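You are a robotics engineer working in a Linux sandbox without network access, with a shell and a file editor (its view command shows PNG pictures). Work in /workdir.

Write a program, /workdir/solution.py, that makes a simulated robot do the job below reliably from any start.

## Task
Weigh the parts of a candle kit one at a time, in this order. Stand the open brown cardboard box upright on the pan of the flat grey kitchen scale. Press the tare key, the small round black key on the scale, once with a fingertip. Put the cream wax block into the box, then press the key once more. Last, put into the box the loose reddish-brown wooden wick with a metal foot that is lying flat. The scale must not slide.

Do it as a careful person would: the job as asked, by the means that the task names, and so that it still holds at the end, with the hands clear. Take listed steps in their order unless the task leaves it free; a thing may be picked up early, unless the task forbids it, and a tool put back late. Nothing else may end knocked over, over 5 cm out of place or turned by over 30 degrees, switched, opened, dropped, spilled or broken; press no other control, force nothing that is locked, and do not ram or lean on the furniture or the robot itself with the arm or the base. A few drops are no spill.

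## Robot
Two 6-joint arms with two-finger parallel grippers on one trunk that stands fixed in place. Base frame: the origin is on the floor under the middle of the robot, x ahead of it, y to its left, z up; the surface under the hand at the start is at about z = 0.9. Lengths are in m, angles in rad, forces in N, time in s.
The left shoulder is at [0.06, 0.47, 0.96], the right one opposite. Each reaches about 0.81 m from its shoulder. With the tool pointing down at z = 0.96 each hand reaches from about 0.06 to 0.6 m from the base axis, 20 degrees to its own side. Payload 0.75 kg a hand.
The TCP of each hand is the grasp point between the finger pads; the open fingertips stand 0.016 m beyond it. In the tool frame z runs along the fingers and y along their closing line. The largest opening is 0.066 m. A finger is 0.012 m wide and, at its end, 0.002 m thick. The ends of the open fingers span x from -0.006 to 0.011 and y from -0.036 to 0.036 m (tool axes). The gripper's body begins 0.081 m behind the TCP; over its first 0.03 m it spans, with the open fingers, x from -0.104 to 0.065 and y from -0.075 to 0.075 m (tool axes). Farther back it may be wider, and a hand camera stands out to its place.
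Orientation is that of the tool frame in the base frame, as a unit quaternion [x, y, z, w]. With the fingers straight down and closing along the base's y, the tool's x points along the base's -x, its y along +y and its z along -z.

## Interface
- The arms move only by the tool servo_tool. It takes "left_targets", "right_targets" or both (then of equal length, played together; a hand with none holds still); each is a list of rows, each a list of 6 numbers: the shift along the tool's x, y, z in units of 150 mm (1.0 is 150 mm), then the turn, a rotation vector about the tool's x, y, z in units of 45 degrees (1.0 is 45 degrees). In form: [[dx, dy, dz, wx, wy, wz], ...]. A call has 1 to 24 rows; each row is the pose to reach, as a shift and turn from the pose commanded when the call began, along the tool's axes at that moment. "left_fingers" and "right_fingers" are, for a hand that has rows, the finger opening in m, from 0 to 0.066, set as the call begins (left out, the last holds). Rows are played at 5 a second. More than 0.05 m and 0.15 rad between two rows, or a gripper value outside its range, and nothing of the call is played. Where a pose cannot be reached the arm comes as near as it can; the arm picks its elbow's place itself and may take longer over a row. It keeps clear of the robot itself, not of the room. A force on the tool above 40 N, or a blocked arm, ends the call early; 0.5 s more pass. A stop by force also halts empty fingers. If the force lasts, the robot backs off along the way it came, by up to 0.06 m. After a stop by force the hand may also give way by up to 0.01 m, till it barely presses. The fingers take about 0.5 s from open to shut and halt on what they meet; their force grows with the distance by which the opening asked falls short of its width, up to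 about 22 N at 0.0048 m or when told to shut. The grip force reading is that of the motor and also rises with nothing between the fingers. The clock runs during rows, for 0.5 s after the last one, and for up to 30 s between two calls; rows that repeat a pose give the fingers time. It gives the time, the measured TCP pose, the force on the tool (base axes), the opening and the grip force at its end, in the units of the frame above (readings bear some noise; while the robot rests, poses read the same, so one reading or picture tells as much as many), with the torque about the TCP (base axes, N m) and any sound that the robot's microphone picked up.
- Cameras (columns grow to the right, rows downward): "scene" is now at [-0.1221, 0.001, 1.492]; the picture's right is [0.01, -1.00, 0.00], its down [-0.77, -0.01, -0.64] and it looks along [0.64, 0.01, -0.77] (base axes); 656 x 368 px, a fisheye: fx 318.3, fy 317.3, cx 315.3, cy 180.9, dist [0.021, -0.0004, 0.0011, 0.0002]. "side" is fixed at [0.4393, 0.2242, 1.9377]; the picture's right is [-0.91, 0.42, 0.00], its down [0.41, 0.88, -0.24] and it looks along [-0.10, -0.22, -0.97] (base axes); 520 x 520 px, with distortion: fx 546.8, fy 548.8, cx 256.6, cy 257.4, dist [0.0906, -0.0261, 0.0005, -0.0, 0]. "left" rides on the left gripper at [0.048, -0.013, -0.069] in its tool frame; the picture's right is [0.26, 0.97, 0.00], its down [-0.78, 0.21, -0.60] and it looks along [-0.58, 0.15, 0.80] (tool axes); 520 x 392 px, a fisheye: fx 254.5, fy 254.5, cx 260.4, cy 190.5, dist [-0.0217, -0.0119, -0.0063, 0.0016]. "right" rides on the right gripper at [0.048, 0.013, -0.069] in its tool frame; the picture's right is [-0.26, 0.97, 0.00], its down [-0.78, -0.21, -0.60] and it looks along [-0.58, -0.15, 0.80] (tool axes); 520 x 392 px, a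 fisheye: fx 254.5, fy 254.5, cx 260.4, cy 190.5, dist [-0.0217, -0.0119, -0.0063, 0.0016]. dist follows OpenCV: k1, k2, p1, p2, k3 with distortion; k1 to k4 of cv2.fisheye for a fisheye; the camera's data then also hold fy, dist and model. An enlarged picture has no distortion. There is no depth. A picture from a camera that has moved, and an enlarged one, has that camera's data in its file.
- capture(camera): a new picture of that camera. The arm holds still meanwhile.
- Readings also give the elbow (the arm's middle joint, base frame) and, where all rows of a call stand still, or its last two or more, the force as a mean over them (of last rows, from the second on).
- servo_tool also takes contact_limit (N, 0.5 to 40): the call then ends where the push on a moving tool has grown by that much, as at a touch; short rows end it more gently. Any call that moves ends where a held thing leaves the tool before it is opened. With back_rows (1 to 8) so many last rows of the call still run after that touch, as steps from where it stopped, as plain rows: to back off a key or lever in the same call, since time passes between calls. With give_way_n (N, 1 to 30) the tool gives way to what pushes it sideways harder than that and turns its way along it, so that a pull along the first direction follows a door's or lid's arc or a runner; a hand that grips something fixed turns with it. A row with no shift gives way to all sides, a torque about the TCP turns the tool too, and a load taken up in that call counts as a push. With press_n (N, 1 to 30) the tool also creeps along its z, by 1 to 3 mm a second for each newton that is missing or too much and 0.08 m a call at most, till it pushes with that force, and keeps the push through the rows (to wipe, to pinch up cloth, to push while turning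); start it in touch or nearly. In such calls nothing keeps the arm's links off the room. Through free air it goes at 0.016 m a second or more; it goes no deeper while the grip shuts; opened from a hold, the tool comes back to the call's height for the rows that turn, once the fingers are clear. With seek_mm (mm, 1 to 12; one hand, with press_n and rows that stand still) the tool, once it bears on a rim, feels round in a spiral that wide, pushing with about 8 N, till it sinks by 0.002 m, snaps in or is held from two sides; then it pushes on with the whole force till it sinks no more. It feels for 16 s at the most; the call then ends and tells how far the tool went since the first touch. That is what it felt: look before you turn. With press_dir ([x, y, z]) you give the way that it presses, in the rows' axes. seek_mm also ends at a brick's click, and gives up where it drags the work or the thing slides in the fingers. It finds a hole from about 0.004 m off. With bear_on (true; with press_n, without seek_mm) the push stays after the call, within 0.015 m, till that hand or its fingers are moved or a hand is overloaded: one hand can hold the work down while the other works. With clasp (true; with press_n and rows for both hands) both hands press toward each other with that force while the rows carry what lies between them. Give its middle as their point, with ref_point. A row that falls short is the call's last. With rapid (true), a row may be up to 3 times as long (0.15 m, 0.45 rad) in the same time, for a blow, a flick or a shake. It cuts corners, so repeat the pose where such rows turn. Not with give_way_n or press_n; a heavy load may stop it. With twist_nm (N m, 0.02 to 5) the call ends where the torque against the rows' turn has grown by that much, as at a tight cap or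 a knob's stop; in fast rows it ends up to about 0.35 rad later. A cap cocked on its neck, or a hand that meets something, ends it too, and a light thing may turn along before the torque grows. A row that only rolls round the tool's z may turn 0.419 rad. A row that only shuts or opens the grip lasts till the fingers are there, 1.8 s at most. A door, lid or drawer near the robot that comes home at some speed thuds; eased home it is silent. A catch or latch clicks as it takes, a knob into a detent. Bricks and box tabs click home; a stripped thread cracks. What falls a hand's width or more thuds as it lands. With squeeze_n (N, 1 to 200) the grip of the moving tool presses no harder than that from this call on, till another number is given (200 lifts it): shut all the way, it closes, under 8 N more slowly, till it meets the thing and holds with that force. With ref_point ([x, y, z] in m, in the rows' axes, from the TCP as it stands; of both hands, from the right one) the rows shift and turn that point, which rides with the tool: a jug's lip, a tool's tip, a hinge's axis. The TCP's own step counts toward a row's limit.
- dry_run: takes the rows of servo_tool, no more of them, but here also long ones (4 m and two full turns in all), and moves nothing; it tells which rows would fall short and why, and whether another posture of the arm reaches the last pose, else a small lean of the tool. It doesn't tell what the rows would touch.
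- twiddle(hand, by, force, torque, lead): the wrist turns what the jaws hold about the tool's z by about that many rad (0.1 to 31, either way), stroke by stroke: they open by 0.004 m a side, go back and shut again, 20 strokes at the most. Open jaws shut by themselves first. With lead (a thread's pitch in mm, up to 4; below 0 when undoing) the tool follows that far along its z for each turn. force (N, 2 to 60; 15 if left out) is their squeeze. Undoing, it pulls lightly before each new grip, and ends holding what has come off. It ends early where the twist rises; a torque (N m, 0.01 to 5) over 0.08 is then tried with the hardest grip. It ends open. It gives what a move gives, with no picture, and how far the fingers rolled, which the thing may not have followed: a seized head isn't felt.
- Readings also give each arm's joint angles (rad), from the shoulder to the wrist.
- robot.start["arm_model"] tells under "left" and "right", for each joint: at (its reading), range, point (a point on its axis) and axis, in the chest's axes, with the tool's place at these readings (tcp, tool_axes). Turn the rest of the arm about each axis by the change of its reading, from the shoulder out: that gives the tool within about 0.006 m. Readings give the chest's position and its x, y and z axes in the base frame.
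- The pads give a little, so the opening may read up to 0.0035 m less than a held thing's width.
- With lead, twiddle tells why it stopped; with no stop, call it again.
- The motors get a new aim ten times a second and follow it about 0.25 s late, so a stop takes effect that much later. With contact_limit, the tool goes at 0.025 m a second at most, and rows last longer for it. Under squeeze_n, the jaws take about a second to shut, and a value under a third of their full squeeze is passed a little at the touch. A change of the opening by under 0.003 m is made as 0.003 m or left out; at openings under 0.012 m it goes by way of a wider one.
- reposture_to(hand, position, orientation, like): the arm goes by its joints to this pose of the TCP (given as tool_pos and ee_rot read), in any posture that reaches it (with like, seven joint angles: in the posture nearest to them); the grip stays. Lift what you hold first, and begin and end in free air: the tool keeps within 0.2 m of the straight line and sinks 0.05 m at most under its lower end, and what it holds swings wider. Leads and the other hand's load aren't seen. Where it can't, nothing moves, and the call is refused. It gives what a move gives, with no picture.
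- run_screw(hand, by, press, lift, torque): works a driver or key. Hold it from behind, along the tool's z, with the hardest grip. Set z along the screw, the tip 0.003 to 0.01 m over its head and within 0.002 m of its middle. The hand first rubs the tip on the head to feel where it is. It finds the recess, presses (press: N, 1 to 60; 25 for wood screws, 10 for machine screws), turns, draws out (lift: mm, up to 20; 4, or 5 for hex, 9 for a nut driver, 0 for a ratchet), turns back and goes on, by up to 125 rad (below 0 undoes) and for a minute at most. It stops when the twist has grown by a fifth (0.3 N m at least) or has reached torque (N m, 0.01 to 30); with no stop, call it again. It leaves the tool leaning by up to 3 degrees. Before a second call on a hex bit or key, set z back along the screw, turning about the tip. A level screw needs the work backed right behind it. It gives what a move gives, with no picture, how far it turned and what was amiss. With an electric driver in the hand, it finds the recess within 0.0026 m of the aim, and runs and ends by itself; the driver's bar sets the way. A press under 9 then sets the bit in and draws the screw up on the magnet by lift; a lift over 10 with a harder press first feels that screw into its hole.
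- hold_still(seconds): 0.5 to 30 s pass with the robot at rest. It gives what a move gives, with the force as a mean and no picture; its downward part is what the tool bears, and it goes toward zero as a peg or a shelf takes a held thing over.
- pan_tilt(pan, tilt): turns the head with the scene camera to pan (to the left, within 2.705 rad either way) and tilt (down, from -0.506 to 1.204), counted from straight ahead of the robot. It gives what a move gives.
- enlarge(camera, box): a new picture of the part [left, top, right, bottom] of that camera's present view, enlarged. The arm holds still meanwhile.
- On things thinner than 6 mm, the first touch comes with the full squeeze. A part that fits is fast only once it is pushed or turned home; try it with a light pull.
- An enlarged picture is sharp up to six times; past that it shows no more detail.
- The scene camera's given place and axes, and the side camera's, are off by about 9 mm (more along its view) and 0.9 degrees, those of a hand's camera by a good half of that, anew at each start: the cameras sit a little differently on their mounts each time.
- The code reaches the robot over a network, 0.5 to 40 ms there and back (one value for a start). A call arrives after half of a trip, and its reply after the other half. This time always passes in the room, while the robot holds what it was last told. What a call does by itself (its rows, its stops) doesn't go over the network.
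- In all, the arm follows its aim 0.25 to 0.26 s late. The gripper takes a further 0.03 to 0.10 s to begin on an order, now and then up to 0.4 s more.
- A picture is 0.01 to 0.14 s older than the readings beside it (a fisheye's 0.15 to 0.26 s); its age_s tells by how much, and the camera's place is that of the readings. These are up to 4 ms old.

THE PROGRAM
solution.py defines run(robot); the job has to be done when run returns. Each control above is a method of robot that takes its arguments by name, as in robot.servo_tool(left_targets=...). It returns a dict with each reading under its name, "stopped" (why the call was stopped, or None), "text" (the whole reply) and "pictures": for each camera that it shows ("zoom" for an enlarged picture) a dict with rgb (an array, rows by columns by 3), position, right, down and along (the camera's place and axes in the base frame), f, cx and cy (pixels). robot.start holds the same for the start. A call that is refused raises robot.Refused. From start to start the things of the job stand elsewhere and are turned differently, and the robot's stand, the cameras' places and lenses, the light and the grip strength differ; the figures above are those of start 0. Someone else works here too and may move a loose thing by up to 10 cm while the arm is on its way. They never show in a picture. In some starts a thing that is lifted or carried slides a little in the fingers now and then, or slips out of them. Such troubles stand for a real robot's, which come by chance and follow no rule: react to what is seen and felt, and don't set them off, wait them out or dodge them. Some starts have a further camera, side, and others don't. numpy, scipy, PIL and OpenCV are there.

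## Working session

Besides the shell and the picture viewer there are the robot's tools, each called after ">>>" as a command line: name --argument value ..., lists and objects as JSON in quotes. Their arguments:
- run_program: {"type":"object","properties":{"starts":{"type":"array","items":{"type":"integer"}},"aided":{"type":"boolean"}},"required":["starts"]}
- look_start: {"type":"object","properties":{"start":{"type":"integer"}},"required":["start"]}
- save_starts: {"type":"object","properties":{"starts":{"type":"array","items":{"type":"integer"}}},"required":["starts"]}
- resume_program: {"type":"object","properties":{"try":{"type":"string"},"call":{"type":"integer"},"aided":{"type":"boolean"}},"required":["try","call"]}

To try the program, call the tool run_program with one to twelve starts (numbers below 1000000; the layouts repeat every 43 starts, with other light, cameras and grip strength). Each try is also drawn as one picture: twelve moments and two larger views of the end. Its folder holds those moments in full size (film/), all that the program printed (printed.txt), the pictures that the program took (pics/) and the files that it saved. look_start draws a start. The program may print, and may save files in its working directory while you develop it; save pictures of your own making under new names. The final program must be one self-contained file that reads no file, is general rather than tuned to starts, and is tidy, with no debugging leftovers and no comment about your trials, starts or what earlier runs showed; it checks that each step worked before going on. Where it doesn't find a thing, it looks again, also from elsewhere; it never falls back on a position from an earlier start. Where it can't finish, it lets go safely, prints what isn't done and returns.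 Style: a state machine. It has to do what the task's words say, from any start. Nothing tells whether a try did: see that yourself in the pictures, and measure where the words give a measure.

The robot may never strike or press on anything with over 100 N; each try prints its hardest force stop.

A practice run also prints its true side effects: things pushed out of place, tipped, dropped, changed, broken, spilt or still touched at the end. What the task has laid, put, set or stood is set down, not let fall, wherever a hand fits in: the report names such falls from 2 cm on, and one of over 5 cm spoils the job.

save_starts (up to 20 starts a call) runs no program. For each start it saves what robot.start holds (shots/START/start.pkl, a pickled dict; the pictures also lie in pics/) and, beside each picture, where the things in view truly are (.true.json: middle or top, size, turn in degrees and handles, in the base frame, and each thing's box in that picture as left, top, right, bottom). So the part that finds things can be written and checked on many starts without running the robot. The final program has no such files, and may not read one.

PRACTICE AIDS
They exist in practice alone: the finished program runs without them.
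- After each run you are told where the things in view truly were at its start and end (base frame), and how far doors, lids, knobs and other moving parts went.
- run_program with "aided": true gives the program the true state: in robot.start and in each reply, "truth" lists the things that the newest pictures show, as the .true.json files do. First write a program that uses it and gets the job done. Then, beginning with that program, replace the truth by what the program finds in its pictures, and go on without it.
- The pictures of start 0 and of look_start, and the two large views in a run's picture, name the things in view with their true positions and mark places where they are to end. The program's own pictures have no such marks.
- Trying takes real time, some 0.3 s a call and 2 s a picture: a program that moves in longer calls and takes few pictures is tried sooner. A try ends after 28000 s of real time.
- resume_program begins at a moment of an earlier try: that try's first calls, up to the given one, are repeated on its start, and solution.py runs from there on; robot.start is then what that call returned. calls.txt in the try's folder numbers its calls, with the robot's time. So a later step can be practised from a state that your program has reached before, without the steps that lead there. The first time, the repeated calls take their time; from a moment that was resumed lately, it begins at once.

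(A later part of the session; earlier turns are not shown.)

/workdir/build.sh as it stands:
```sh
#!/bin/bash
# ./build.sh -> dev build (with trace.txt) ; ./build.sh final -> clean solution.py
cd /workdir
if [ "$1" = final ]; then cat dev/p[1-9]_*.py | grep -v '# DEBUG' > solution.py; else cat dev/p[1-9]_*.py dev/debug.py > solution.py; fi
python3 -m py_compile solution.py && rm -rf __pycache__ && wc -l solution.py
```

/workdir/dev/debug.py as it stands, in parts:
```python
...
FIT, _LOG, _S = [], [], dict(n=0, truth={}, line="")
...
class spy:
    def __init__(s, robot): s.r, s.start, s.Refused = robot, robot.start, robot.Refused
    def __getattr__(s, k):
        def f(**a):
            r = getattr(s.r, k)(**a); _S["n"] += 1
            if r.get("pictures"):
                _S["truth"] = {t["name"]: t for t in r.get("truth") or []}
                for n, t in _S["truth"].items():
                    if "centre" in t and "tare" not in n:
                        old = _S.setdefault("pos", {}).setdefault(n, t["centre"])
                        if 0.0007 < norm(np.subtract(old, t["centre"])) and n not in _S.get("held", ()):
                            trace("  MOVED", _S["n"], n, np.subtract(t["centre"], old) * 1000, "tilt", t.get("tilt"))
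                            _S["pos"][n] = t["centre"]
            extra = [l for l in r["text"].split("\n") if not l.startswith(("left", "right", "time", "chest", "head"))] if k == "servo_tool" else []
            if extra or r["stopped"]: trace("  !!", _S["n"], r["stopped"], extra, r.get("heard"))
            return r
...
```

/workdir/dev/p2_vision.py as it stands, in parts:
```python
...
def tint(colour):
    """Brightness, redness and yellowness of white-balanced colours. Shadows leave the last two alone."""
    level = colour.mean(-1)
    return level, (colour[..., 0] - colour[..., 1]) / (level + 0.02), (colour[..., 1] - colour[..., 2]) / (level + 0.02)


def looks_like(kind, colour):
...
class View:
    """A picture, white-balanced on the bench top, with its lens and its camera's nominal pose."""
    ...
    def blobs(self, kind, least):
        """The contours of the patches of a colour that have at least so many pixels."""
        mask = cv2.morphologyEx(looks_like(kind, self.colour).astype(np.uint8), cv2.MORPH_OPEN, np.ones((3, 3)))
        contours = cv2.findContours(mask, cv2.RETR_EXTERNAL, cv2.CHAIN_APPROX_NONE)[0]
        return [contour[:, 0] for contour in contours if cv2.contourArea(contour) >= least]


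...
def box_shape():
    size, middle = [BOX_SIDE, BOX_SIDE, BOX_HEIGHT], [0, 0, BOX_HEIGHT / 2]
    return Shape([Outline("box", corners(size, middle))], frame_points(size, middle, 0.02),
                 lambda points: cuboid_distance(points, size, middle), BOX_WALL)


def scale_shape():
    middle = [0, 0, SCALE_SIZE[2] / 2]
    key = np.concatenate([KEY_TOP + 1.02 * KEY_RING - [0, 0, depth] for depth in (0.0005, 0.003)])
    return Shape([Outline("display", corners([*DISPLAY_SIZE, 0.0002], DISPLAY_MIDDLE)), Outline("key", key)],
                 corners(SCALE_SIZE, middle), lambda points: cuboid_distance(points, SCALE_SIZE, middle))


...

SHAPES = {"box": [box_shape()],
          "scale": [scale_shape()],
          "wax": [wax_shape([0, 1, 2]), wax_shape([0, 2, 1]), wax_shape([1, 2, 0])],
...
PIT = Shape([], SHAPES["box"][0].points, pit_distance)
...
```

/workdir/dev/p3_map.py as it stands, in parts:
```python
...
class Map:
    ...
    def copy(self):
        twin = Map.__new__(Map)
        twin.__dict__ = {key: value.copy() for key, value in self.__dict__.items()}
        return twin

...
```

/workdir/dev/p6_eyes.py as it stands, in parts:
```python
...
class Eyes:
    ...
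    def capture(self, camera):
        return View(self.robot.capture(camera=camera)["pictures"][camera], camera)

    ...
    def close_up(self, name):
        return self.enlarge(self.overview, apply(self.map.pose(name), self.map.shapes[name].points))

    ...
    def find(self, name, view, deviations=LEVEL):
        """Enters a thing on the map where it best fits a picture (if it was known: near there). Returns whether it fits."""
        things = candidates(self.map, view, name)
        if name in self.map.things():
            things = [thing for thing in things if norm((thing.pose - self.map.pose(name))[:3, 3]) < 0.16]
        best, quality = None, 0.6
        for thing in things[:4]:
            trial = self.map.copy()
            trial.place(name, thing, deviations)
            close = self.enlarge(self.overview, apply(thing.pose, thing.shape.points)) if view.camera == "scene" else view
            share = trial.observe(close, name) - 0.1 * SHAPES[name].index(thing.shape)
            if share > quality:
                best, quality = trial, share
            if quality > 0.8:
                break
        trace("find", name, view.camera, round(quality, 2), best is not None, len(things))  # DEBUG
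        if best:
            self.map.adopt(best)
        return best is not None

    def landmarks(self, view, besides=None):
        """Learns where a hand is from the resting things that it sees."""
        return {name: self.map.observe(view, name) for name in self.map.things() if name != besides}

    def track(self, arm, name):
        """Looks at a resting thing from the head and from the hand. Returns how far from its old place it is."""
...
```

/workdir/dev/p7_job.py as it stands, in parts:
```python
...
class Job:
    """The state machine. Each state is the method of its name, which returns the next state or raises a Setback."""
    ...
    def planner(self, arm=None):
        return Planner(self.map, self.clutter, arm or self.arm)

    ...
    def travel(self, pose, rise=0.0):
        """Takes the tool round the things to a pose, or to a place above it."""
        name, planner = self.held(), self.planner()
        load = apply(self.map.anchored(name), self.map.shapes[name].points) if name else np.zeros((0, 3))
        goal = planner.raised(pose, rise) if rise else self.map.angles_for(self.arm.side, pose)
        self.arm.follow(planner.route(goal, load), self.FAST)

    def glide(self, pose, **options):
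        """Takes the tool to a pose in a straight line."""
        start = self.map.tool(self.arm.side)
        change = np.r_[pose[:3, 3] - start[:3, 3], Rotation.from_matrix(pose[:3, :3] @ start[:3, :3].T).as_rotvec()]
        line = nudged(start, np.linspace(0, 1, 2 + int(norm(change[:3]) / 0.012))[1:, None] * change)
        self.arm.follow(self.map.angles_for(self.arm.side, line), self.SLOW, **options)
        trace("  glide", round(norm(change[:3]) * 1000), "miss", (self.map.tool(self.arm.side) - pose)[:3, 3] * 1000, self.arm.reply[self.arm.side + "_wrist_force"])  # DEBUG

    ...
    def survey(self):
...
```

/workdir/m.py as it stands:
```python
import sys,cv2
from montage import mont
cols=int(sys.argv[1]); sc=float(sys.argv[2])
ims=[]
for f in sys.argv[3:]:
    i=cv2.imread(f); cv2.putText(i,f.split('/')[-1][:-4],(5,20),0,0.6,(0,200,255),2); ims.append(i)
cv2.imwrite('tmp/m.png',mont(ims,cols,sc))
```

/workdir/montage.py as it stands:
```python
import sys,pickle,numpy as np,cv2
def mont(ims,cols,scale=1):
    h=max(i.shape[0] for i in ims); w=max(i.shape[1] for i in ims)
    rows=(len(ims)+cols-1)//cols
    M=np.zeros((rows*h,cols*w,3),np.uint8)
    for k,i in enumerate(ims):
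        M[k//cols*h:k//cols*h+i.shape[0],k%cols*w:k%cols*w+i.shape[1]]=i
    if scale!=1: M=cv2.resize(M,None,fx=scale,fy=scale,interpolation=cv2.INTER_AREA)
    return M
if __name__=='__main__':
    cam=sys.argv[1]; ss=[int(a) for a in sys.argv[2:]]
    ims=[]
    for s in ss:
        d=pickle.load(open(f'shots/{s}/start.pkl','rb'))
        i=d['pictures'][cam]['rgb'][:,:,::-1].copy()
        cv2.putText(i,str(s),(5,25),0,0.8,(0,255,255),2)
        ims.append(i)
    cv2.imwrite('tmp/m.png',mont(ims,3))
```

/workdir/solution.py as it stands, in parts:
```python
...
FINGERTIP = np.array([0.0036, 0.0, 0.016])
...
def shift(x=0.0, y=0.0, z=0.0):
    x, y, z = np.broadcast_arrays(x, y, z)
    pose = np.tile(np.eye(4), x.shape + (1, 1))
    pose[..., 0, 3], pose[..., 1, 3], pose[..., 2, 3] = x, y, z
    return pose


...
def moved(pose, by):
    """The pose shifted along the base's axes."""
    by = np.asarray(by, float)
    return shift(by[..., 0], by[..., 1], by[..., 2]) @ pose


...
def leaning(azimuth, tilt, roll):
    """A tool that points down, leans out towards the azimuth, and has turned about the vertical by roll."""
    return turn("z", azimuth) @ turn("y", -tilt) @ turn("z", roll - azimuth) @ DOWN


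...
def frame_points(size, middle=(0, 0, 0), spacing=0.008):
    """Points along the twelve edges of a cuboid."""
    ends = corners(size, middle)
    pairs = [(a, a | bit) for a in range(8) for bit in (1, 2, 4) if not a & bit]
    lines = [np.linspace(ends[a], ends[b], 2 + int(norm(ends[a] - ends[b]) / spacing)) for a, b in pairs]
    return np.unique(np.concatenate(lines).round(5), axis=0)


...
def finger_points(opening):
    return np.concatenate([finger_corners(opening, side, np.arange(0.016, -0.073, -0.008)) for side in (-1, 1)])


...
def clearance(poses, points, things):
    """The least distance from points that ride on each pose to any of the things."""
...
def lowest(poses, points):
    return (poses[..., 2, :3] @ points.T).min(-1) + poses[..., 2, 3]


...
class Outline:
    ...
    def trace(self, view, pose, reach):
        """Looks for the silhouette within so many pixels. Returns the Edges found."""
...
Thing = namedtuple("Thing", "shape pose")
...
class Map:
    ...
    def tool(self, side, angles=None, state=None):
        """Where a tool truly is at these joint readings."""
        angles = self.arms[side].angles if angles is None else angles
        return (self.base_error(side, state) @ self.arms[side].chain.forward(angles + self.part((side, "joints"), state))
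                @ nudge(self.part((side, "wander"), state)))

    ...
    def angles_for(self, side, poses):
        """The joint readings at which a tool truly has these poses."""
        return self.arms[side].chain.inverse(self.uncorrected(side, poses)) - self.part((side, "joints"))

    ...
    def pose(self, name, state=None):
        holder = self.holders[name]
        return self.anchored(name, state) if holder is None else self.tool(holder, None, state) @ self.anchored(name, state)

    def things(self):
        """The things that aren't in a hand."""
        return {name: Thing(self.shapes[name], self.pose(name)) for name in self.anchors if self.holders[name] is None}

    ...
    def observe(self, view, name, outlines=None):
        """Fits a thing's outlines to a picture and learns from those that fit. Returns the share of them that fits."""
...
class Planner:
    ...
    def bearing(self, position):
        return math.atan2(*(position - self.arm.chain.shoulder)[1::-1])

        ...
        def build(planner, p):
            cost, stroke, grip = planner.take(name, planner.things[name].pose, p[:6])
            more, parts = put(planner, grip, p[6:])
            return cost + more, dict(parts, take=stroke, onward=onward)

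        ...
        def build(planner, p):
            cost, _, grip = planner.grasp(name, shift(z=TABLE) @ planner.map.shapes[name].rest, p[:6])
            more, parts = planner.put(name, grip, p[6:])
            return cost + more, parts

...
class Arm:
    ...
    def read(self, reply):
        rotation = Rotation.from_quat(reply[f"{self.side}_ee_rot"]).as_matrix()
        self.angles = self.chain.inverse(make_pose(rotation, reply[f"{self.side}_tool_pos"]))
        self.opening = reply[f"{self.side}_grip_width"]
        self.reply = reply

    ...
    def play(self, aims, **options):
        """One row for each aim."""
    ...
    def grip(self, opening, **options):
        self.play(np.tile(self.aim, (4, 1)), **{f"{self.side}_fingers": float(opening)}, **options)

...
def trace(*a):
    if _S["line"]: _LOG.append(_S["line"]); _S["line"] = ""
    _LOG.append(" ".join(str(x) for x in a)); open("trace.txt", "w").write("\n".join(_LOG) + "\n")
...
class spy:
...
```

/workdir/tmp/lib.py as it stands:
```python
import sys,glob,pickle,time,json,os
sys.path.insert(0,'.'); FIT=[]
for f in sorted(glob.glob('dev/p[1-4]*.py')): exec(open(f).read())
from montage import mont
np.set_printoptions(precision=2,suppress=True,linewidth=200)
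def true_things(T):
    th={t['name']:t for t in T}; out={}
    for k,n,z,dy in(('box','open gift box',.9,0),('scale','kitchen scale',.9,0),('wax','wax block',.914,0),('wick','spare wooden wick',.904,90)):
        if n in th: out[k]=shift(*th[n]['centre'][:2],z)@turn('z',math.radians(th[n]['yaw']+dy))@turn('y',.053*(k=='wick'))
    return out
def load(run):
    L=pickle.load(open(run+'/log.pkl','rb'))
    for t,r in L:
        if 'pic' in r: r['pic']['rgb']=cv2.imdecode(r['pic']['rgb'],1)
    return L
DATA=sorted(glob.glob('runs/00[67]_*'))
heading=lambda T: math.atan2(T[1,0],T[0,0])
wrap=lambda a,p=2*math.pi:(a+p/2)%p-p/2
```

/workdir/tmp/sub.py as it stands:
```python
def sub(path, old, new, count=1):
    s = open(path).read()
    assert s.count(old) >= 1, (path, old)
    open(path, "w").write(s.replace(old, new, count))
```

```bash
cd /workdir
cat > dev/x_rail.py <<'EOF'
def run(robot):
    robot = spy(robot); J = Job(robot); J.survey(); arm = J.arm
    box = J.map.pose("box"); P = J.planner(); b = P.bearing(box[:3, 3])
    yaw = math.atan2(box[1, 0], box[0, 0]); az = yaw + round((b - yaw) / (math.pi / 2)) * math.pi / 2
    rail = frame_points([0.044, 0.152, 0.025], [0, 0, -0.0845], 0.002)
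    arm.grip(0.055)
    for tilt, fwd, dz in ((10, 0.0, 0), (30, 0.035, 0), (45, 0.045, 0), (45, 0.0, 0), (30, -0.02, 0)):
        box = J.map.pose("box")
        base = shift(*box[:3, 3]) @ shift(fwd * math.cos(az), fwd * math.sin(az)) @ leaning(az, math.radians(tilt), az + math.pi) @ shift(*-FINGERTIP)
        q = J.map.angles_for(arm.side, moved(base, [0, 0, .11]))
        if abs(q[5]) > 2.9: trace("roll", q[5])
        J.travel(moved(base, [0, 0, 0.13])); J.eyes.track(arm, "box"); J.glide(moved(base, [0, 0, 0.1])); J.eyes.landmarks(J.eyes.capture(arm.side))
        box = J.map.things()["box"]
        gaps = lambda T: np.array([clearance(T, rail, [box]), clearance(T, finger_points(.055), [Thing(PIT, box.pose)]), lowest(T, finger_points(.055)) - box.pose[2, 3]]) * 1000
        h = 0.1
        while gaps(moved(base, [0, 0, h])).min() > 6: h -= 0.001
        J.glide(moved(base, [0, 0, h]), relax=False)
        trace("TILT", tilt, fwd, "h", h)
        q = J.map.angles_for(arm.side, moved(base, [0, 0, h]))
        for k in range(1, 12):
            q2 = J.map.angles_for(arm.side, moved(base, [0, 0, h - 0.0025 * k])); arm.play(np.tile(arm.aim + q2 - q, (2, 1))); q = q2
            T = J.map.tool(arm.side); miss = (T[2, 3] - base[2, 3] - h + 0.0025 * k) * 1000
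            trace("  ", k, "miss %.1f" % miss, "gaps", gaps(T), arm.reply[arm.side + "_wrist_force"][2])
            if miss > 6: break
        J.eyes.close_up("box")
        J.glide(moved(base, [0, 0, 0.12]))
EOF
./build.sh && cat dev/x_rail.py >> solution.py; sed -n '34,44p' runs/008_start87/calls.txt
```

```text
1584 solution.py
34 55.3 s servo_tool
35 58.4 s servo_tool
36 58.4 s capture
37 58.5 s enlarge
38 70.1 s servo_tool
39 74.6 s servo_tool
40 74.6 s enlarge
41 74.7 s capture
42 76.8 s servo_tool
43 79.3 s servo_tool
44 79.3 s capture
```

>>> resume_program --try "runs/008_start87" --call 39 --aided true

```text
start 87: the program crashed; ended at 75 s after 0 calls; force stops 0; side effects: none; picture: runs/010_start87/film.png
truly, at the start (base frame, m): open gift box middle [0.45, 0.257, 0.945], turned 140.0 degrees; kitchen scale pan top [0.406, 0.003, 0.918], turned -75.0 degrees; kitchen scale tare button middle [0.32, -0.077, 0.919], slid to -0.0 (shut 0.0, open 0.002); wax block middle [0.593, -0.187, 0.914], turned 12.0 degrees; spare wooden wick middle [0.444, -0.2, 0.904], turned -90.0 degrees; kitchen scale middle [0.389, -0.002, 0.909], turned -75.0 degrees; thank-you card middle [0.555, -0.475, 0.9], turned -96.0 degrees; ink pad middle [0.549, -0.345, 0.907], turned -90.0 degrees; wax tap middle [0.67, 0.308, 1.118], turned to 0.0 degrees (shut 0.0, open 90.0); mould drawer middle [0.453, -0.46, 0.775], slid to 0.0 (shut 0.0, open 0.36); ink pad lid middle [0.622, -0.345, 0.903], turned to 180.0 degrees (shut 0.0, open 180.0); wick drawer middle [0.453, 0.12, 0.775], slid to 0.0 (shut 0.0, open 0.36); small flat lid mould middle [0.623, -0.63, 0.905], turned -90.0 degrees
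truly, at the end (base frame, m): open gift box middle [0.406, 0.005, 0.963], turned -165.0 degrees; kitchen scale pan top [0.406, 0.003, 0.918], turned -75.0 degrees; kitchen scale tare button middle [0.32, -0.077, 0.919], slid to -0.0 (shut 0.0, open 0.002); wax block middle [0.593, -0.187, 0.914], turned 12.0 degrees; spare wooden wick middle [0.444, -0.2, 0.904], turned -90.0 degrees; kitchen scale middle [0.389, -0.002, 0.909], turned -75.0 degrees; ink pad middle [0.549, -0.345, 0.907], turned -90.0 degrees; wick drawer middle [0.453, 0.12, 0.775], slid to 0.0 (shut 0.0, open 0.36); ink pad lid middle [0.622, -0.345, 0.903], turned to 180.0 degrees (shut 0.0, open 180.0); mixing cup middle [0.71, -0.25, 0.938], turned -90.0 degrees
truly, parts that move: kitchen scale tare button slides from 0 (shut) to 2 (open) mm: -0 at the start, -0 to -0 on the way, -0 at the end; wax tap turns from 0 (shut) to 90 (open) degrees: 0 at the start, 0 to 0 on the way, 0 at the end; mould drawer slides from 0 (shut) to 360 (open) mm: 0 at the start, 0 to 0 on the way, 0 at the end; ink pad lid turns from 0 (shut) to 180 (open) degrees: 180 at the start, 180 to 180 on the way, 180 at the end; wick drawer slides from 0 (shut) to 360 (open) mm: 0 at the start, 0 to 0 on the way, 0 at the end; melter switch turns from 0 (shut) to 50 (open) degrees: -0 at the start, -0 to -0 on the way, -0 at the end; melter heat dial turns from 0 (shut) to 180 (open) degrees: 0 at the start, 0 to 0 on the way, 0 at the end
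Traceback (most recent call last):
  File "solution.py", line 1586, in run
    robot = spy(robot); J = Job(robot); J.survey(); arm = J.arm
                            ~~~^^^^^^^
  File "solution.py", line 1217, in __init__
    self.arms = {side: Arm(robot, side) for side in ("left", "right")}
                       ~~~^^^^^^^^^^^^^
  File "solution.py", line 1018, in __init__
    self.camera = inv(self.chain.forward(self.angles)) @ View(robot.start["pictures"][side], side).nominal
                                                              ~~~~~~~~~~~~~~~~~~~~~~~^^^^^^
KeyError: 'left'
```

```bash
cd /workdir && python3 - <<'EOF'
exec(open("tmp/sub.py").read())
sub("dev/debug.py", '''    def __init__(s, robot): s.r, s.start, s.Refused = robot, robot.start, robot.Refused
''', '''    def __init__(s, robot):
        s.r, s.start, s.Refused = robot, dict(robot.start), robot.Refused
        if "left" not in (s.start.get("pictures") or {}) or "right" not in s.start["pictures"]:
            s.start.update(robot.hold_still(seconds=0.5))
            s.start["pictures"] = {h: robot.capture(camera=h)["pictures"][h] for h in ("left", "right")}
''')
sub("dev/debug.py", '''if "centre" in t and "tare" not in n:''', '''if "centre" in t and "tare" not in n and sum(u["name"] == n for u in r["truth"]) == 1 and n not in ("mixing cup", "stirring stick"):''')
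sub("dev/debug.py", '''("left", "right", "time", "chest", "head")''', '''("left", "right", "time", "chest", "head", "stops so", "stopped in")''')
sub("dev/debug.py", '''trace("  !!", _S["n"], r["stopped"], extra, r.get("heard"))''', '''trace("  !!", _S["n"], (r["stopped"] or "")[:110], extra)''')
EOF
./build.sh && cat dev/x_rail.py >> solution.py
```

```text
1588 solution.py
```

>>> resume_program --try "runs/008_start87" --call 39 --aided true

```text
start 87: the program crashed; ended at 133 s after 49 calls; force stops 0; side effects: none; picture: runs/011_start87/film.png
truly, at the start (base frame, m): open gift box middle [0.45, 0.257, 0.945], turned 140.0 degrees; kitchen scale pan top [0.406, 0.003, 0.918], turned -75.0 degrees; kitchen scale tare button middle [0.32, -0.077, 0.919], slid to -0.0 (shut 0.0, open 0.002); wax block middle [0.593, -0.187, 0.914], turned 12.0 degrees; spare wooden wick middle [0.444, -0.2, 0.904], turned -90.0 degrees; kitchen scale middle [0.389, -0.002, 0.909], turned -75.0 degrees; thank-you card middle [0.555, -0.475, 0.9], turned -96.0 degrees; ink pad middle [0.549, -0.345, 0.907], turned -90.0 degrees; wax tap middle [0.67, 0.308, 1.118], turned to 0.0 degrees (shut 0.0, open 90.0); mould drawer middle [0.453, -0.46, 0.775], slid to 0.0 (shut 0.0, open 0.36); ink pad lid middle [0.622, -0.345, 0.903], turned to 180.0 degrees (shut 0.0, open 180.0); wick drawer middle [0.453, 0.12, 0.775], slid to 0.0 (shut 0.0, open 0.36); small flat lid mould middle [0.623, -0.63, 0.905], turned -90.0 degrees
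truly, at the end (base frame, m): open gift box middle [0.406, 0.005, 0.963], turned -165.0 degrees; kitchen scale pan top [0.406, 0.003, 0.918], turned -75.0 degrees; kitchen scale tare button middle [0.32, -0.077, 0.919], slid to -0.0 (shut 0.0, open 0.002); wax block middle [0.593, -0.187, 0.914], turned 12.0 degrees; spare wooden wick middle [0.444, -0.2, 0.904], turned -90.0 degrees; kitchen scale middle [0.389, -0.002, 0.909], turned -75.0 degrees; wick drawer middle [0.453, 0.12, 0.775], slid to 0.0 (shut 0.0, open 0.36); mixing cup middle [0.75, -0.15, 0.938], turned -90.0 degrees; melter heat dial middle [0.712, 0.266, 1.015], turned to 0.0 degrees (shut 0.0, open 180.0); wax tap middle [0.67, 0.308, 1.118], turned to 0.0 degrees (shut 0.0, open 90.0); mixing cup middle [0.71, -0.25, 0.938], turned -90.0 degrees; ink pad middle [0.549, -0.345, 0.907], turned -90.0 degrees; wax drip tray middle [0.63, 0.33, 0.906], turned -90.0 degrees; melter switch middle [0.71, 0.33, 1.018], turned to -0.0 degrees (shut 0.0, open 50.0); ink pad lid middle [0.622, -0.345, 0.903], turned to 180.0 degrees (shut 0.0, open 180.0); stirring stick middle [0.81, -0.16, 0.901], turned 0.0 degrees
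truly, parts that move: kitchen scale tare button slides from 0 (shut) to 2 (open) mm: -0 at the start, -0 to -0 on the way, -0 at the end; wax tap turns from 0 (shut) to 90 (open) degrees: 0 at the start, 0 to 0 on the way, 0 at the end; mould drawer slides from 0 (shut) to 360 (open) mm: 0 at the start, 0 to 0 on the way, 0 at the end; ink pad lid turns from 0 (shut) to 180 (open) degrees: 180 at the start, 180 to 180 on the way, 180 at the end; wick drawer slides from 0 (shut) to 360 (open) mm: 0 at the start, 0 to 0 on the way, 0 at the end; melter heat dial turns from 0 (shut) to 180 (open) degrees: 0 at the start, 0 to 0 on the way, 0 at the end; melter switch turns from 0 (shut) to 50 (open) degrees: -0 at the start, -0 to -0 on the way, -0 at the end
Traceback (most recent call last):
  File "solution.py", line 1600, in run
    J.travel(moved(base, [0, 0, 0.13])); J.eyes.track(arm, "box"); J.glide(moved(base, [0, 0, 0.1])); J.eyes.landmarks(J.eyes.capture(arm.side))
                                         ~~~~~~~~~~~~^^^^^^^^^^^^
  File "solution.py", line 1155, in track
    raise Setback(f"the {name} is not where it was")
<run_path>.Setback: the box is not where it was
```

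```bash
cd /workdir && grep -v "glide\|#" runs/011_start87/trace.txt | cut -c1-150
```

```text
find box scene 0.84 True 1
find scale scene 0.6 False 1
find wax scene 1.0 True 2
find wick scene 0.96 True 2
find box right 0.81 True 1
TILT 10 0.0 h 0.04099999999999995
   1 miss 14.0 gaps [42.6  9.8 51.2] 5.8
find box scene 0.6 False 1
TILT 30 0.035 h 0.05899999999999997
   1 miss -0.4 gaps [28.6  5.1 53.5] 4.4
   2 miss -1.0 gaps [25.7  4.1 50.5] 5.3
   3 miss -3.1 gaps [21.1  3.3 45.7] 5.8
   4 miss -2.5 gaps [19.2  3.3 44. ] 5.9
   5 miss -1.0 gaps [18.2  3.3 43. ] 5.5
   6 miss -2.7 gaps [14.1  2.9 38.6] 4.0
   7 miss -1.2 gaps [13.   2.9 37.8] 5.1
   8 miss -1.1 gaps [10.4  2.9 35.3] 6.1
   9 miss -0.8 gaps [ 8.2  3.1 33.1] 5.6
   10 miss -2.0 gaps [ 4.6  2.2 29.4] 7.0
   11 miss 0.1 gaps [ 4.2  2.2 29.1] 5.6
find box scene 0.63 True 1
find box right 0.6 False 1
```

```bash
cd /workdir && python3 - <<'EOF'
exec(open("tmp/sub.py").read())
sub("dev/p2_vision.py", '''SHAPES = {"box": [box_shape()],
          "scale": [scale_shape()],''', '''SHAPES = {"scale": [scale_shape()],
          "box": [box_shape()],''')
s=open("dev/x_rail.py").read().replace("0.055","0.04").replace(".055",".04").replace("J.eyes.track(arm, \"box\")","v = J.eyes.capture(arm.side); J.map.observe(v, 'fingers'); J.eyes.landmarks(v)").replace("range(1, 12)","range(1, 14)")
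s=s.replace('''            trace("  ", k,''','''            if gaps(T).min() < 3 or miss > 3: trace("  ", k,''')
open("dev/x_rail.py","w").write(s)
EOF
./build.sh && cat dev/x_rail.py >> solution.py
```

```text
1588 solution.py
```

>>> resume_program --try "runs/008_start87" --call 39 --aided true

```text
start 87: the program ran to its end; ended at 189 s after 85 calls; force stops 0; side effects: none; picture: runs/012_start87/film.png
truly, at the start (base frame, m): open gift box middle [0.45, 0.257, 0.945], turned 140.0 degrees; kitchen scale pan top [0.406, 0.003, 0.918], turned -75.0 degrees; kitchen scale tare button middle [0.32, -0.077, 0.919], slid to -0.0 (shut 0.0, open 0.002); wax block middle [0.593, -0.187, 0.914], turned 12.0 degrees; spare wooden wick middle [0.444, -0.2, 0.904], turned -90.0 degrees; kitchen scale middle [0.389, -0.002, 0.909], turned -75.0 degrees; thank-you card middle [0.555, -0.475, 0.9], turned -96.0 degrees; ink pad middle [0.549, -0.345, 0.907], turned -90.0 degrees; wax tap middle [0.67, 0.308, 1.118], turned to 0.0 degrees (shut 0.0, open 90.0); mould drawer middle [0.453, -0.46, 0.775], slid to 0.0 (shut 0.0, open 0.36); ink pad lid middle [0.622, -0.345, 0.903], turned to 180.0 degrees (shut 0.0, open 180.0); wick drawer middle [0.453, 0.12, 0.775], slid to 0.0 (shut 0.0, open 0.36); small flat lid mould middle [0.623, -0.63, 0.905], turned -90.0 degrees
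truly, at the end (base frame, m): open gift box middle [0.381, -0.001, 0.963], turned -164.0 degrees; kitchen scale pan top [0.406, 0.003, 0.918], turned -75.0 degrees; kitchen scale tare button middle [0.32, -0.077, 0.919], slid to -0.0 (shut 0.0, open 0.002); wax block middle [0.593, -0.187, 0.914], turned 12.0 degrees; spare wooden wick middle [0.444, -0.2, 0.904], turned -90.0 degrees; kitchen scale middle [0.389, -0.002, 0.909], turned -75.0 degrees; wick drawer middle [0.453, 0.12, 0.775], slid to 0.0 (shut 0.0, open 0.36); ink pad middle [0.549, -0.345, 0.907], turned -90.0 degrees; mixing cup middle [0.75, -0.15, 0.938], turned -90.0 degrees; mixing cup middle [0.71, -0.25, 0.938], turned -90.0 degrees; melter heat dial middle [0.712, 0.266, 1.015], turned to 0.0 degrees (shut 0.0, open 180.0); wax tap middle [0.67, 0.308, 1.118], turned to 0.0 degrees (shut 0.0, open 90.0); ink pad lid middle [0.622, -0.345, 0.903], turned to 180.0 degrees (shut 0.0, open 180.0); wax drip tray middle [0.63, 0.33, 0.906], turned -90.0 degrees
truly, parts that move: kitchen scale tare button slides from 0 (shut) to 2 (open) mm: -0 at the start, -0 to -0 on the way, -0 at the end; wax tap turns from 0 (shut) to 90 (open) degrees: 0 at the start, 0 to 0 on the way, 0 at the end; mould drawer slides from 0 (shut) to 360 (open) mm: 0 at the start, 0 to 0 on the way, 0 at the end; ink pad lid turns from 0 (shut) to 180 (open) degrees: 180 at the start, 180 to 180 on the way, 180 at the end; wick drawer slides from 0 (shut) to 360 (open) mm: 0 at the start, 0 to 0 on the way, 0 at the end; melter heat dial turns from 0 (shut) to 180 (open) degrees: 0 at the start, 0 to 0 on the way, 0 at the end; melter switch turns from 0 (shut) to 50 (open) degrees: -0 at the start, -0 to -0 on the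 way, -0 at the end
```

```bash
cd /workdir && grep -v "glide" runs/012_start87/trace.txt | cut -c1-130
```

```text
    #5 scene: scale 0.00[[(7,48,53),(2,4,18)],6,0.77] |
    #6 scene: scale 0.00[[(7,34,56),(2,6,18)],1,0.54] |
    #7 scene: scale 0.00[[(2,66,66),(5,18,18)],3,0.4] |
    #8 scene: scale 0.43[[(65,75,75)],17,0.15] e[494,-84,0] |
find scale scene 0.6 False 4
    #9 scene: box 0.84 e[20,-8,-18] |
find box scene 0.84 True 1
    #10 scene: wax 1.00 e[2,-6,0] |
find wax scene 1.0 True 2
    #11 scene: wick 0.96 e[3,-4,0] |
find wick scene 0.96 True 2
    #15 right: fingers 0.00 | box 0.69 e[20,-8,-18] | wick 0.69[[(43,58,62)],17,0.19] e[2,-3,0] |
    #17 right: box 0.49 e[20,-11,-18] | wick 0.59[[(38,55,64)],13,0.26] e[2,-4,0] |
TILT 10 0.0 h 0.01399999999999993
   1 miss 11.5 gaps [13.2 11.4 21.8] 3.5
    #23 right: fingers 0.44 | box 0.59 e[19,-11,-18] | wax 0.00[[(21,36,41)],10,0.4] | wick 0.30 e[3,-3,0] |
    #25 right: box 0.57 e[19,-11,-18] | wax 0.00[[(8,22,41)],1,0.35] | wick 0.34 e[3,-3,0] |
TILT 30 0.035 h 0.032999999999999946
   2 miss 1.4 gaps [ 2.2 10.4 26.8] 5.6
   3 miss 1.9 gaps [-0.2 10.  24.8] 5.9
   4 miss 3.2 gaps [-1.4 10.2 23.6] 8.2
   5 miss 4.4 gaps [-2.6 10.3 22.3] 8.1
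   6 miss 6.5 gaps [-3.2 10.1 21.8] 14.2
  MOVED 33 open gift box [ 1.  0. -1.] tilt 0
  MOVED 37 open gift box [0. 0. 1.] tilt 0
    #37 right: fingers 0.42 | box 0.49 e[18,-11,-18] | wax 0.74 e[3,-6,0] |
    #39 right: box 0.56[[(90,90,160)],14,0.25] e[18,-11,-18] | wax 0.73 e[2,-5,0] | wick 0.00[[(10,18,66)],1,0.14] |
TILT 45 0.045 h 0.052999999999999964
   1 miss -2.1 gaps [ 1.3 11.8 44.9] 4.9
   2 miss -0.6 gaps [ 0.1 11.8 43.9] 4.9
   3 miss -0.1 gaps [-1.9 11.5 41.9] 3.3
   4 miss 1.9 gaps [-2.6 10.7 41.4] 6.7
   5 miss 2.7 gaps [-4.5 10.7 39.8] 9.6
   6 miss 4.4 gaps [-5.6 10.2 39. ] 12.3
   7 miss 6.7 gaps [-6.2  9.9 38.9] 13.8
  MOVED 48 open gift box [-1.  0. -1.] tilt 0
  MOVED 51 open gift box [-1.  0.  1.] tilt 0
    #51 right: fingers 0.49 | box 0.64 e[19,-12,-18] | wax 0.00[[(23,38,38)],1,0.44] | wick 0.36 e[2,-3,0] |
    #53 right: box 0.68 e[19,-11,-18] | wax 0.00[[(19,38,38)],1,0.64] | wick 0.42 e[2,-3,0] |
TILT 45 0.0 h 0.07699999999999999
   1 miss -1.3 gaps [31.7  2.3 69.6] 5.8
   2 miss -0.9 gaps [29.8  0.6 67.5] 6.0
   3 miss 0.6 gaps [28.7  0.6 66.5] 6.2
   4 miss 2.5 gaps [27.7  0.7 66. ] 8.7
   5 miss 5.0 gaps [27.1  0.8 66. ] 8.7
   6 miss 7.0 gaps [26.1  0.1 65.6] 10.4
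    #64 right: fingers 0.41 | box 0.76 e[19,-12,-18] | wax 0.37 e[1,-5,0] | wick 0.54 e[2,-3,0] |
    #66 right: box 0.64 e[19,-12,-18] | wick 0.56 e[2,-3,0] |
TILT 30 -0.02 h 0.07199999999999998
   1 miss -1.1 gaps [46.9  2.8 65.8] 6.3
   2 miss 0.2 gaps [45.2  2.6 64.8] 7.4
   3 miss -0.6 gaps [42.8  1.8 61.4] 6.7
   4 miss -0.1 gaps [41.2 -0.  59.5] 7.9
   5 miss -0.2 gaps [39.2 -2.6 56.8] 5.7
   6 miss -1.3 gaps [36.5 -5.6 53.2] 6.2
   7 miss -0.7 gaps [34.9 -6.1 51.3] 5.9
   8 miss -1.7 gaps [32.7 -6.4 47.7] 6.7
   9 miss -0.2 gaps [32.  -7.4 46.7] 5.7
   10 miss -0.9 gaps [ 29.9 -10.8  43.6] 4.2
   11 miss -1.1 gaps [ 28.4 -12.5  40.9] 5.7
   12 miss -0.6 gaps [ 27.3 -12.7  39. ] 5.6
   13 miss -1.5 gaps [ 25.3 -13.6  35.5] 3.8
  MOVED 81 open gift box [-24.  -6.   0.] tilt 0
```

```bash
cd /workdir && P=runs/012_start87/pics; ls $P | grep png | tr '\n' ' '; python3 m.py 4 0.5 $(ls $P/*zoom.png | head -5) $(ls $P/*zoom.png | tail -5)
```

```text
052_left.png 053_right.png 057_scene.png 058_zoom.png 059_zoom.png 060_zoom.png 061_zoom.png 062_zoom.png 063_zoom.png 064_zoom.png 065_zoom.png 070_right.png 073_right.png 076_zoom.png 080_right.png 082_right.png 091_zoom.png 096_right.png 098_right.png 108_zoom.png 112_right.png 114_right.png 123_zoom.png 127_right.png 129_right.png 146_zoom.png 
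```

View /workdir/tmp/m.png

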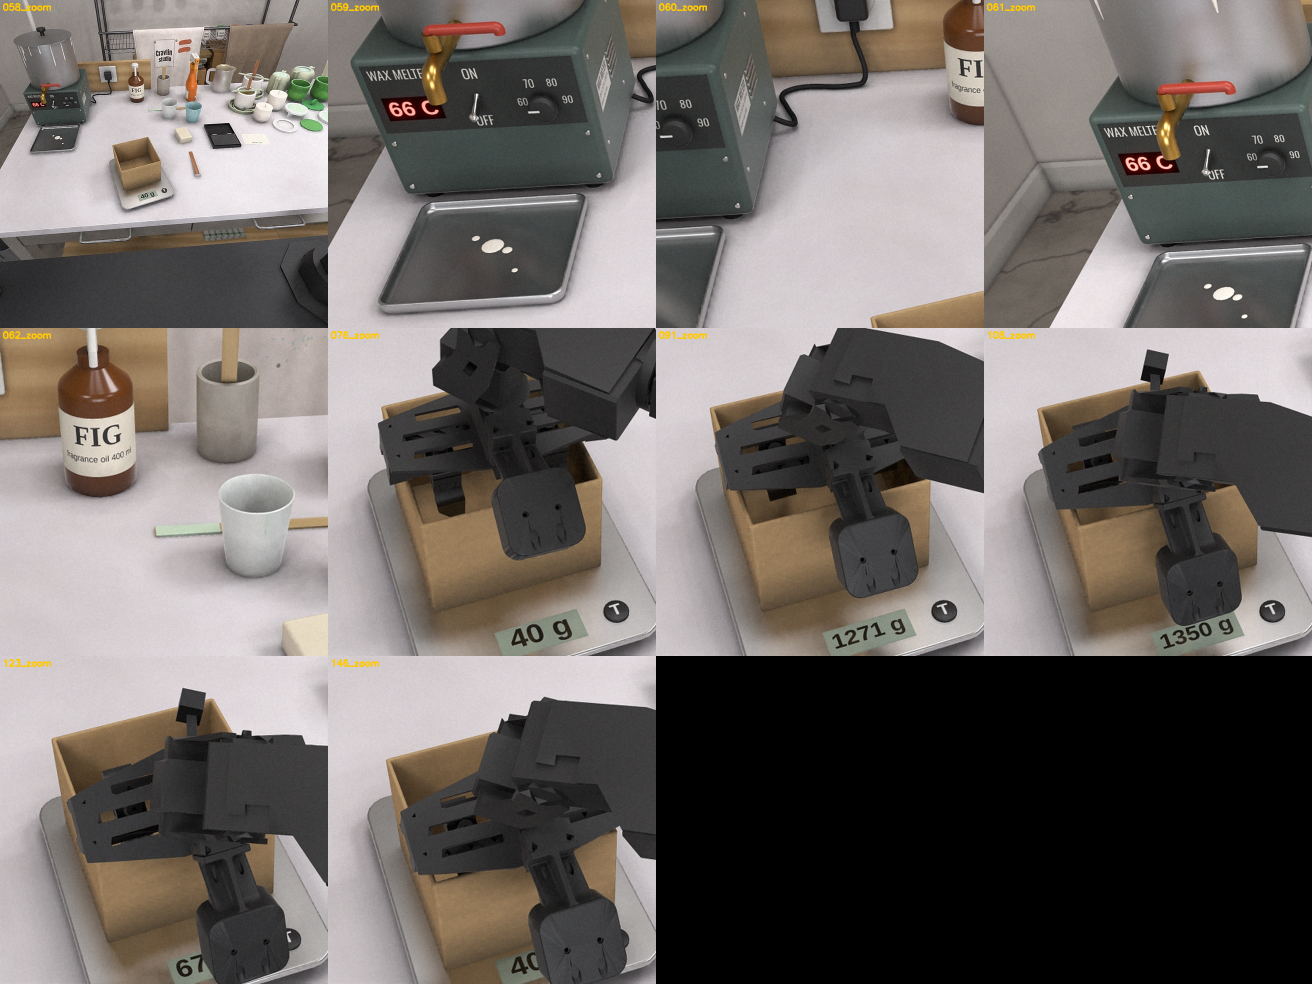

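```bash
cd /workdir && cat > tmp/t1.py <<'EOF'
exec(open('tmp/lib.py').read())
def pic(path):
    j=json.load(open(path+'.json')); j['rgb']=cv2.imread(path+'.png')[...,::-1]; return j
j=pic('runs/012_start87/pics/058_zoom'); print({k:v for k,v in j.items() if k!='rgb'})
v=View(j,'scene'); m=looks_like('display',v.colour)
im=cv2.imread('runs/012_start87/pics/058_zoom.png'); a=im.copy(); a[m]=(0,0,255)
cv2.imwrite('tmp/m.png',np.hstack([cv2.resize(im[350:430,240:360],None,fx=5,fy=5,interpolation=0),cv2.resize(a[350:430,240:360],None,fx=5,fy=5,interpolation=0)]))
print(np.array(tint(v.colour[395:399,279:283])).mean((1,2)))
EOF
python3 tmp/t1.py
```

```text
{'position': [-0.1136, -0.0074, 1.5059], 'right': [-0.0785, -0.9969, 0.0], 'down': [-0.6585, 0.0519, -0.7508], 'along': [0.7485, -0.0589, -0.6605], 'f': 458.1, 'cx': 299.3, 'cy': 288.8, 'age_s': 0.2}
[ 0.72 -0.08  0.1 ]
```

View /workdir/tmp/m.png

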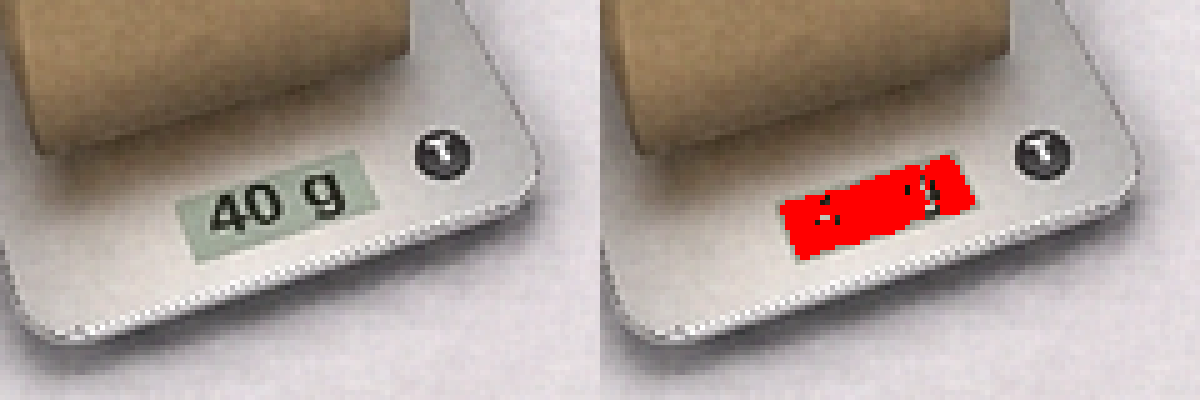

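```bash
cd /workdir && python3 - <<'EOF'
exec(open("tmp/sub.py").read())
sub("dev/p2_vision.py", '''        mask = cv2.morphologyEx(looks_like(kind, self.colour).astype(np.uint8), cv2.MORPH_OPEN, np.ones((3, 3)))
''', '''        mask = looks_like(kind, self.colour).astype(np.uint8)
        if kind == "display":
            mask = cv2.morphologyEx(mask, cv2.MORPH_CLOSE, np.ones((3, 3)))
        mask = cv2.morphologyEx(mask, cv2.MORPH_OPEN, np.ones((3, 3)))
''')
sub("dev/p6_eyes.py", "things[:4]", "things[:6]")
s=open("dev/x_rail.py").read().replace("(10, 0.0, 0), ", "(20, 0.015, 0), ").replace(", (30, -0.02, 0)", "")
open("dev/x_rail.py","w").write(s)
EOF
./build.sh && cat dev/x_rail.py >> solution.py
```

```text
1591 solution.py
```

>>> resume_program --try "runs/008_start87" --call 39 --aided true

```text
start 87: the program ran to its end; ended at 163 s after 60 calls; force stops 0; side effects: none; picture: runs/013_start87/film.png
truly, at the start (base frame, m): open gift box middle [0.45, 0.257, 0.945], turned 140.0 degrees; kitchen scale pan top [0.406, 0.003, 0.918], turned -75.0 degrees; kitchen scale tare button middle [0.32, -0.077, 0.919], slid to -0.0 (shut 0.0, open 0.002); wax block middle [0.593, -0.187, 0.914], turned 12.0 degrees; spare wooden wick middle [0.444, -0.2, 0.904], turned -90.0 degrees; kitchen scale middle [0.389, -0.002, 0.909], turned -75.0 degrees; thank-you card middle [0.555, -0.475, 0.9], turned -96.0 degrees; ink pad middle [0.549, -0.345, 0.907], turned -90.0 degrees; wax tap middle [0.67, 0.308, 1.118], turned to 0.0 degrees (shut 0.0, open 90.0); mould drawer middle [0.453, -0.46, 0.775], slid to 0.0 (shut 0.0, open 0.36); ink pad lid middle [0.622, -0.345, 0.903], turned to 180.0 degrees (shut 0.0, open 180.0); wick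 drawer middle [0.453, 0.12, 0.775], slid to 0.0 (shut 0.0, open 0.36); small flat lid mould middle [0.623, -0.63, 0.905], turned -90.0 degrees
truly, at the end (base frame, m): open gift box middle [0.402, 0.004, 0.963], turned -164.0 degrees; kitchen scale pan top [0.406, 0.003, 0.918], turned -75.0 degrees; kitchen scale tare button middle [0.32, -0.077, 0.919], slid to -0.0 (shut 0.0, open 0.002); wax block middle [0.593, -0.187, 0.914], turned 12.0 degrees; spare wooden wick middle [0.444, -0.2, 0.904], turned -90.0 degrees; kitchen scale middle [0.389, -0.002, 0.909], turned -75.0 degrees; wick drawer middle [0.453, 0.12, 0.775], slid to 0.0 (shut 0.0, open 0.36); ink pad middle [0.549, -0.345, 0.907], turned -90.0 degrees; mixing cup middle [0.75, -0.15, 0.938], turned -90.0 degrees; melter heat dial middle [0.712, 0.266, 1.015], turned to 0.0 degrees (shut 0.0, open 180.0); mixing cup middle [0.71, -0.25, 0.938], turned -90.0 degrees; wax tap middle [0.67, 0.308, 1.118], turned to 0.0 degrees (shut 0.0, open 90.0); wax drip tray middle [0.63, 0.33, 0.906], turned -90.0 degrees; ink pad lid middle [0.622, -0.345, 0.903], turned to 180.0 degrees (shut 0.0, open 180.0)
truly, parts that move: kitchen scale tare button slides from 0 (shut) to 2 (open) mm: -0 at the start, -0 to -0 on the way, -0 at the end; wax tap turns from 0 (shut) to 90 (open) degrees: 0 at the start, 0 to 0 on the way, 0 at the end; mould drawer slides from 0 (shut) to 360 (open) mm: 0 at the start, 0 to 0 on the way, 0 at the end; ink pad lid turns from 0 (shut) to 180 (open) degrees: 180 at the start, 180 to 180 on the way, 180 at the end; wick drawer slides from 0 (shut) to 360 (open) mm: 0 at the start, 0 to 0 on the way, 0 at the end; melter heat dial turns from 0 (shut) to 180 (open) degrees: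 0 at the start, 0 to 0 on the way, 0 at the end; melter switch turns from 0 (shut) to 50 (open) degrees: -0 at the start, -0 to -0 on the way, -0 at the end
```

```bash
cd /workdir && grep -v "glide" runs/013_start87/trace.txt | cut -c1-130
```

```text
    #5 scene: scale 0.98 e[9,-11,0] |
find scale scene 0.98 True 2
    #6 scene: box 0.84 e[7,-9,0] |
find box scene 0.84 True 1
    #7 scene: wax 1.00 e[8,-12,0] |
find wax scene 1.0 True 2
    #8 scene: wick 0.98 e[7,-10,0] |
find wick scene 0.98 True 2
    #12 right: fingers 0.42 | box 0.66 e[8,-9,0] | wax 0.50 e[8,-12,0] | wick 0.78 e[6,-9,0] |
    #14 right: box 0.66 e[8,-9,0] | wick 0.60 e[6,-9,0] |
TILT 20 0.015 h 0.021999999999999936
   1 miss 8.6 gaps [10.7 13.3 26.3] 6.0
    #21 right: fingers 0.44 | box 0.59[[(95,95,160)],31,0.16] e[7,-10,0] | wax 0.67 e[7,-13,0] | wick 0.44 e[5,-9,0] |
    #23 right: box 0.57 e[7,-9,0] | wax 0.49 e[7,-13,0] | wick 0.40 e[4,-9,0] |
TILT 30 0.035 h 0.031999999999999945
   1 miss -3.3 gaps [-0.5 12.7 23.7] 7.1
   2 miss -1.3 gaps [-1.4 12.9 23.3] 13.1
   3 miss 1.3 gaps [-1.7 12.6 23.3] 13.5
   4 miss 3.9 gaps [-1.6 12.4 23.4] 11.6
   5 miss 6.5 gaps [-2.  11.9 23.5] 15.6
  MOVED 30 open gift box [ 1.  0. -1.] tilt 0
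  MOVED 34 open gift box [-1. -1.  1.] tilt 0
    #34 right: fingers 0.46 | scale 0.00[[(14,41,42),(0,11,18)],0,0.36] | box 0.49 e[7,-8,0] | wax 0.81 e[7,-13,0] |
    #36 right: box 0.57 e[7,-8,0] | wax 0.84 e[7,-13,0] | wick 0.23 e[5,-9,0] |
TILT 45 0.045 h 0.05199999999999996
   1 miss -0.2 gaps [ 2.9 11.9 45.8] 5.3
   2 miss 1.0 gaps [ 1.6 12.1 44.5] 5.6
   3 miss 2.4 gaps [ 0.2 11.9 43.5] 6.7
   4 miss 3.6 gaps [-1.2 11.8 42.1] 7.1
   5 miss 5.2 gaps [-2.4 11.2 41.3] 7.9
   6 miss 7.0 gaps [-3.7 10.6 40.7] 11.1
  MOVED 44 open gift box [-1.  0.  1.] tilt 1
  MOVED 47 open gift box [-3.  0. -1.] tilt 0
    #47 right: fingers 0.50 | scale 0.57 e[8,-9,0] | box 0.62[[(100,101,160)],26,0.17] e[10,-9,0] | wax 0.88 e[6,-13,0] | wick 0.4
    #49 right: scale 0.55 e[9,-8,0] | box 0.68 e[10,-9,0] | wax 0.82 e[6,-13,0] | wick 0.43 e[3,-9,0] |
TILT 45 0.0 h 0.07599999999999998
   3 miss 3.1 gaps [29.1  2.1 68. ] 6.4
   4 miss 5.1 gaps [28.3  2.4 67.6] 7.2
   5 miss 7.1 gaps [27.3  1.7 67.1] 8.0
```

```bash
cd /workdir && grep "glide\|TILT" runs/013_start87/trace.txt | cut -c1-130; grep -h glide runs/009_*/trace.txt runs/008*/trace.txt | python3 -c "
import sys,re,numpy as np
R=[]
for l in sys.stdin:
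    m=re.match(r'\s*glide (\d+) miss \[([^\]]*)\]',l); R.append([float(m[1])]+[float(x) for x in m[2].split()])
R=np.array(R); print(len(R)); print(np.percentile(np.hypot(R[:,1],R[:,2]),[50,80,90,95,99]).round(1), np.percentile(np.abs(R[:,3]),[50,80,90,95,99]).round(1))"
```

```text
  glide 31 miss [-1.3 -0.7 -1.8] [9.9, 16.1, 3.9]
  glide 79 miss [2.6 0.7 8.8] [1.4, 4.1, 6.1]
TILT 20 0.015 h 0.021999999999999936
  glide 92 miss [-1.7  1.1 -0.3] [8.6, 14.1, 6.5]
  glide 28 miss [-0.4 -0.  -2.7] [-6.5, -10.7, -6.5]
  glide 66 miss [ 2.  -0.  -1.5] [0.8, 2.9, 5.6]
TILT 30 0.035 h 0.031999999999999945
  glide 94 miss [-1.9 -0.6  0.1] [8.9, 14.8, 6.5]
  glide 28 miss [ 0.9 -0.9  0.5] [5.0, 10.2, 2.4]
  glide 48 miss [-0.1  1.8  0.9] [1.0, 3.2, 5.3]
TILT 45 0.045 h 0.05199999999999996
  glide 76 miss [-0.4 -1.9  1.8] [-4.3, -8.4, -4.9]
  glide 31 miss [-1.3 -0.1 -3.6] [-0.5, -1.0, -3.8]
  glide 20 miss [ 0.8 -0.2  3.7] [0.1, 3.0, 6.2]
TILT 45 0.0 h 0.07599999999999998
  glide 49 miss [-0.8  0.1 -0.1] [-3.3, -8.7, -3.9]
151
[1.4 2.2 2.7 3.2 4.1] [ 2.   5.2  9.6 17.  47.2]
```

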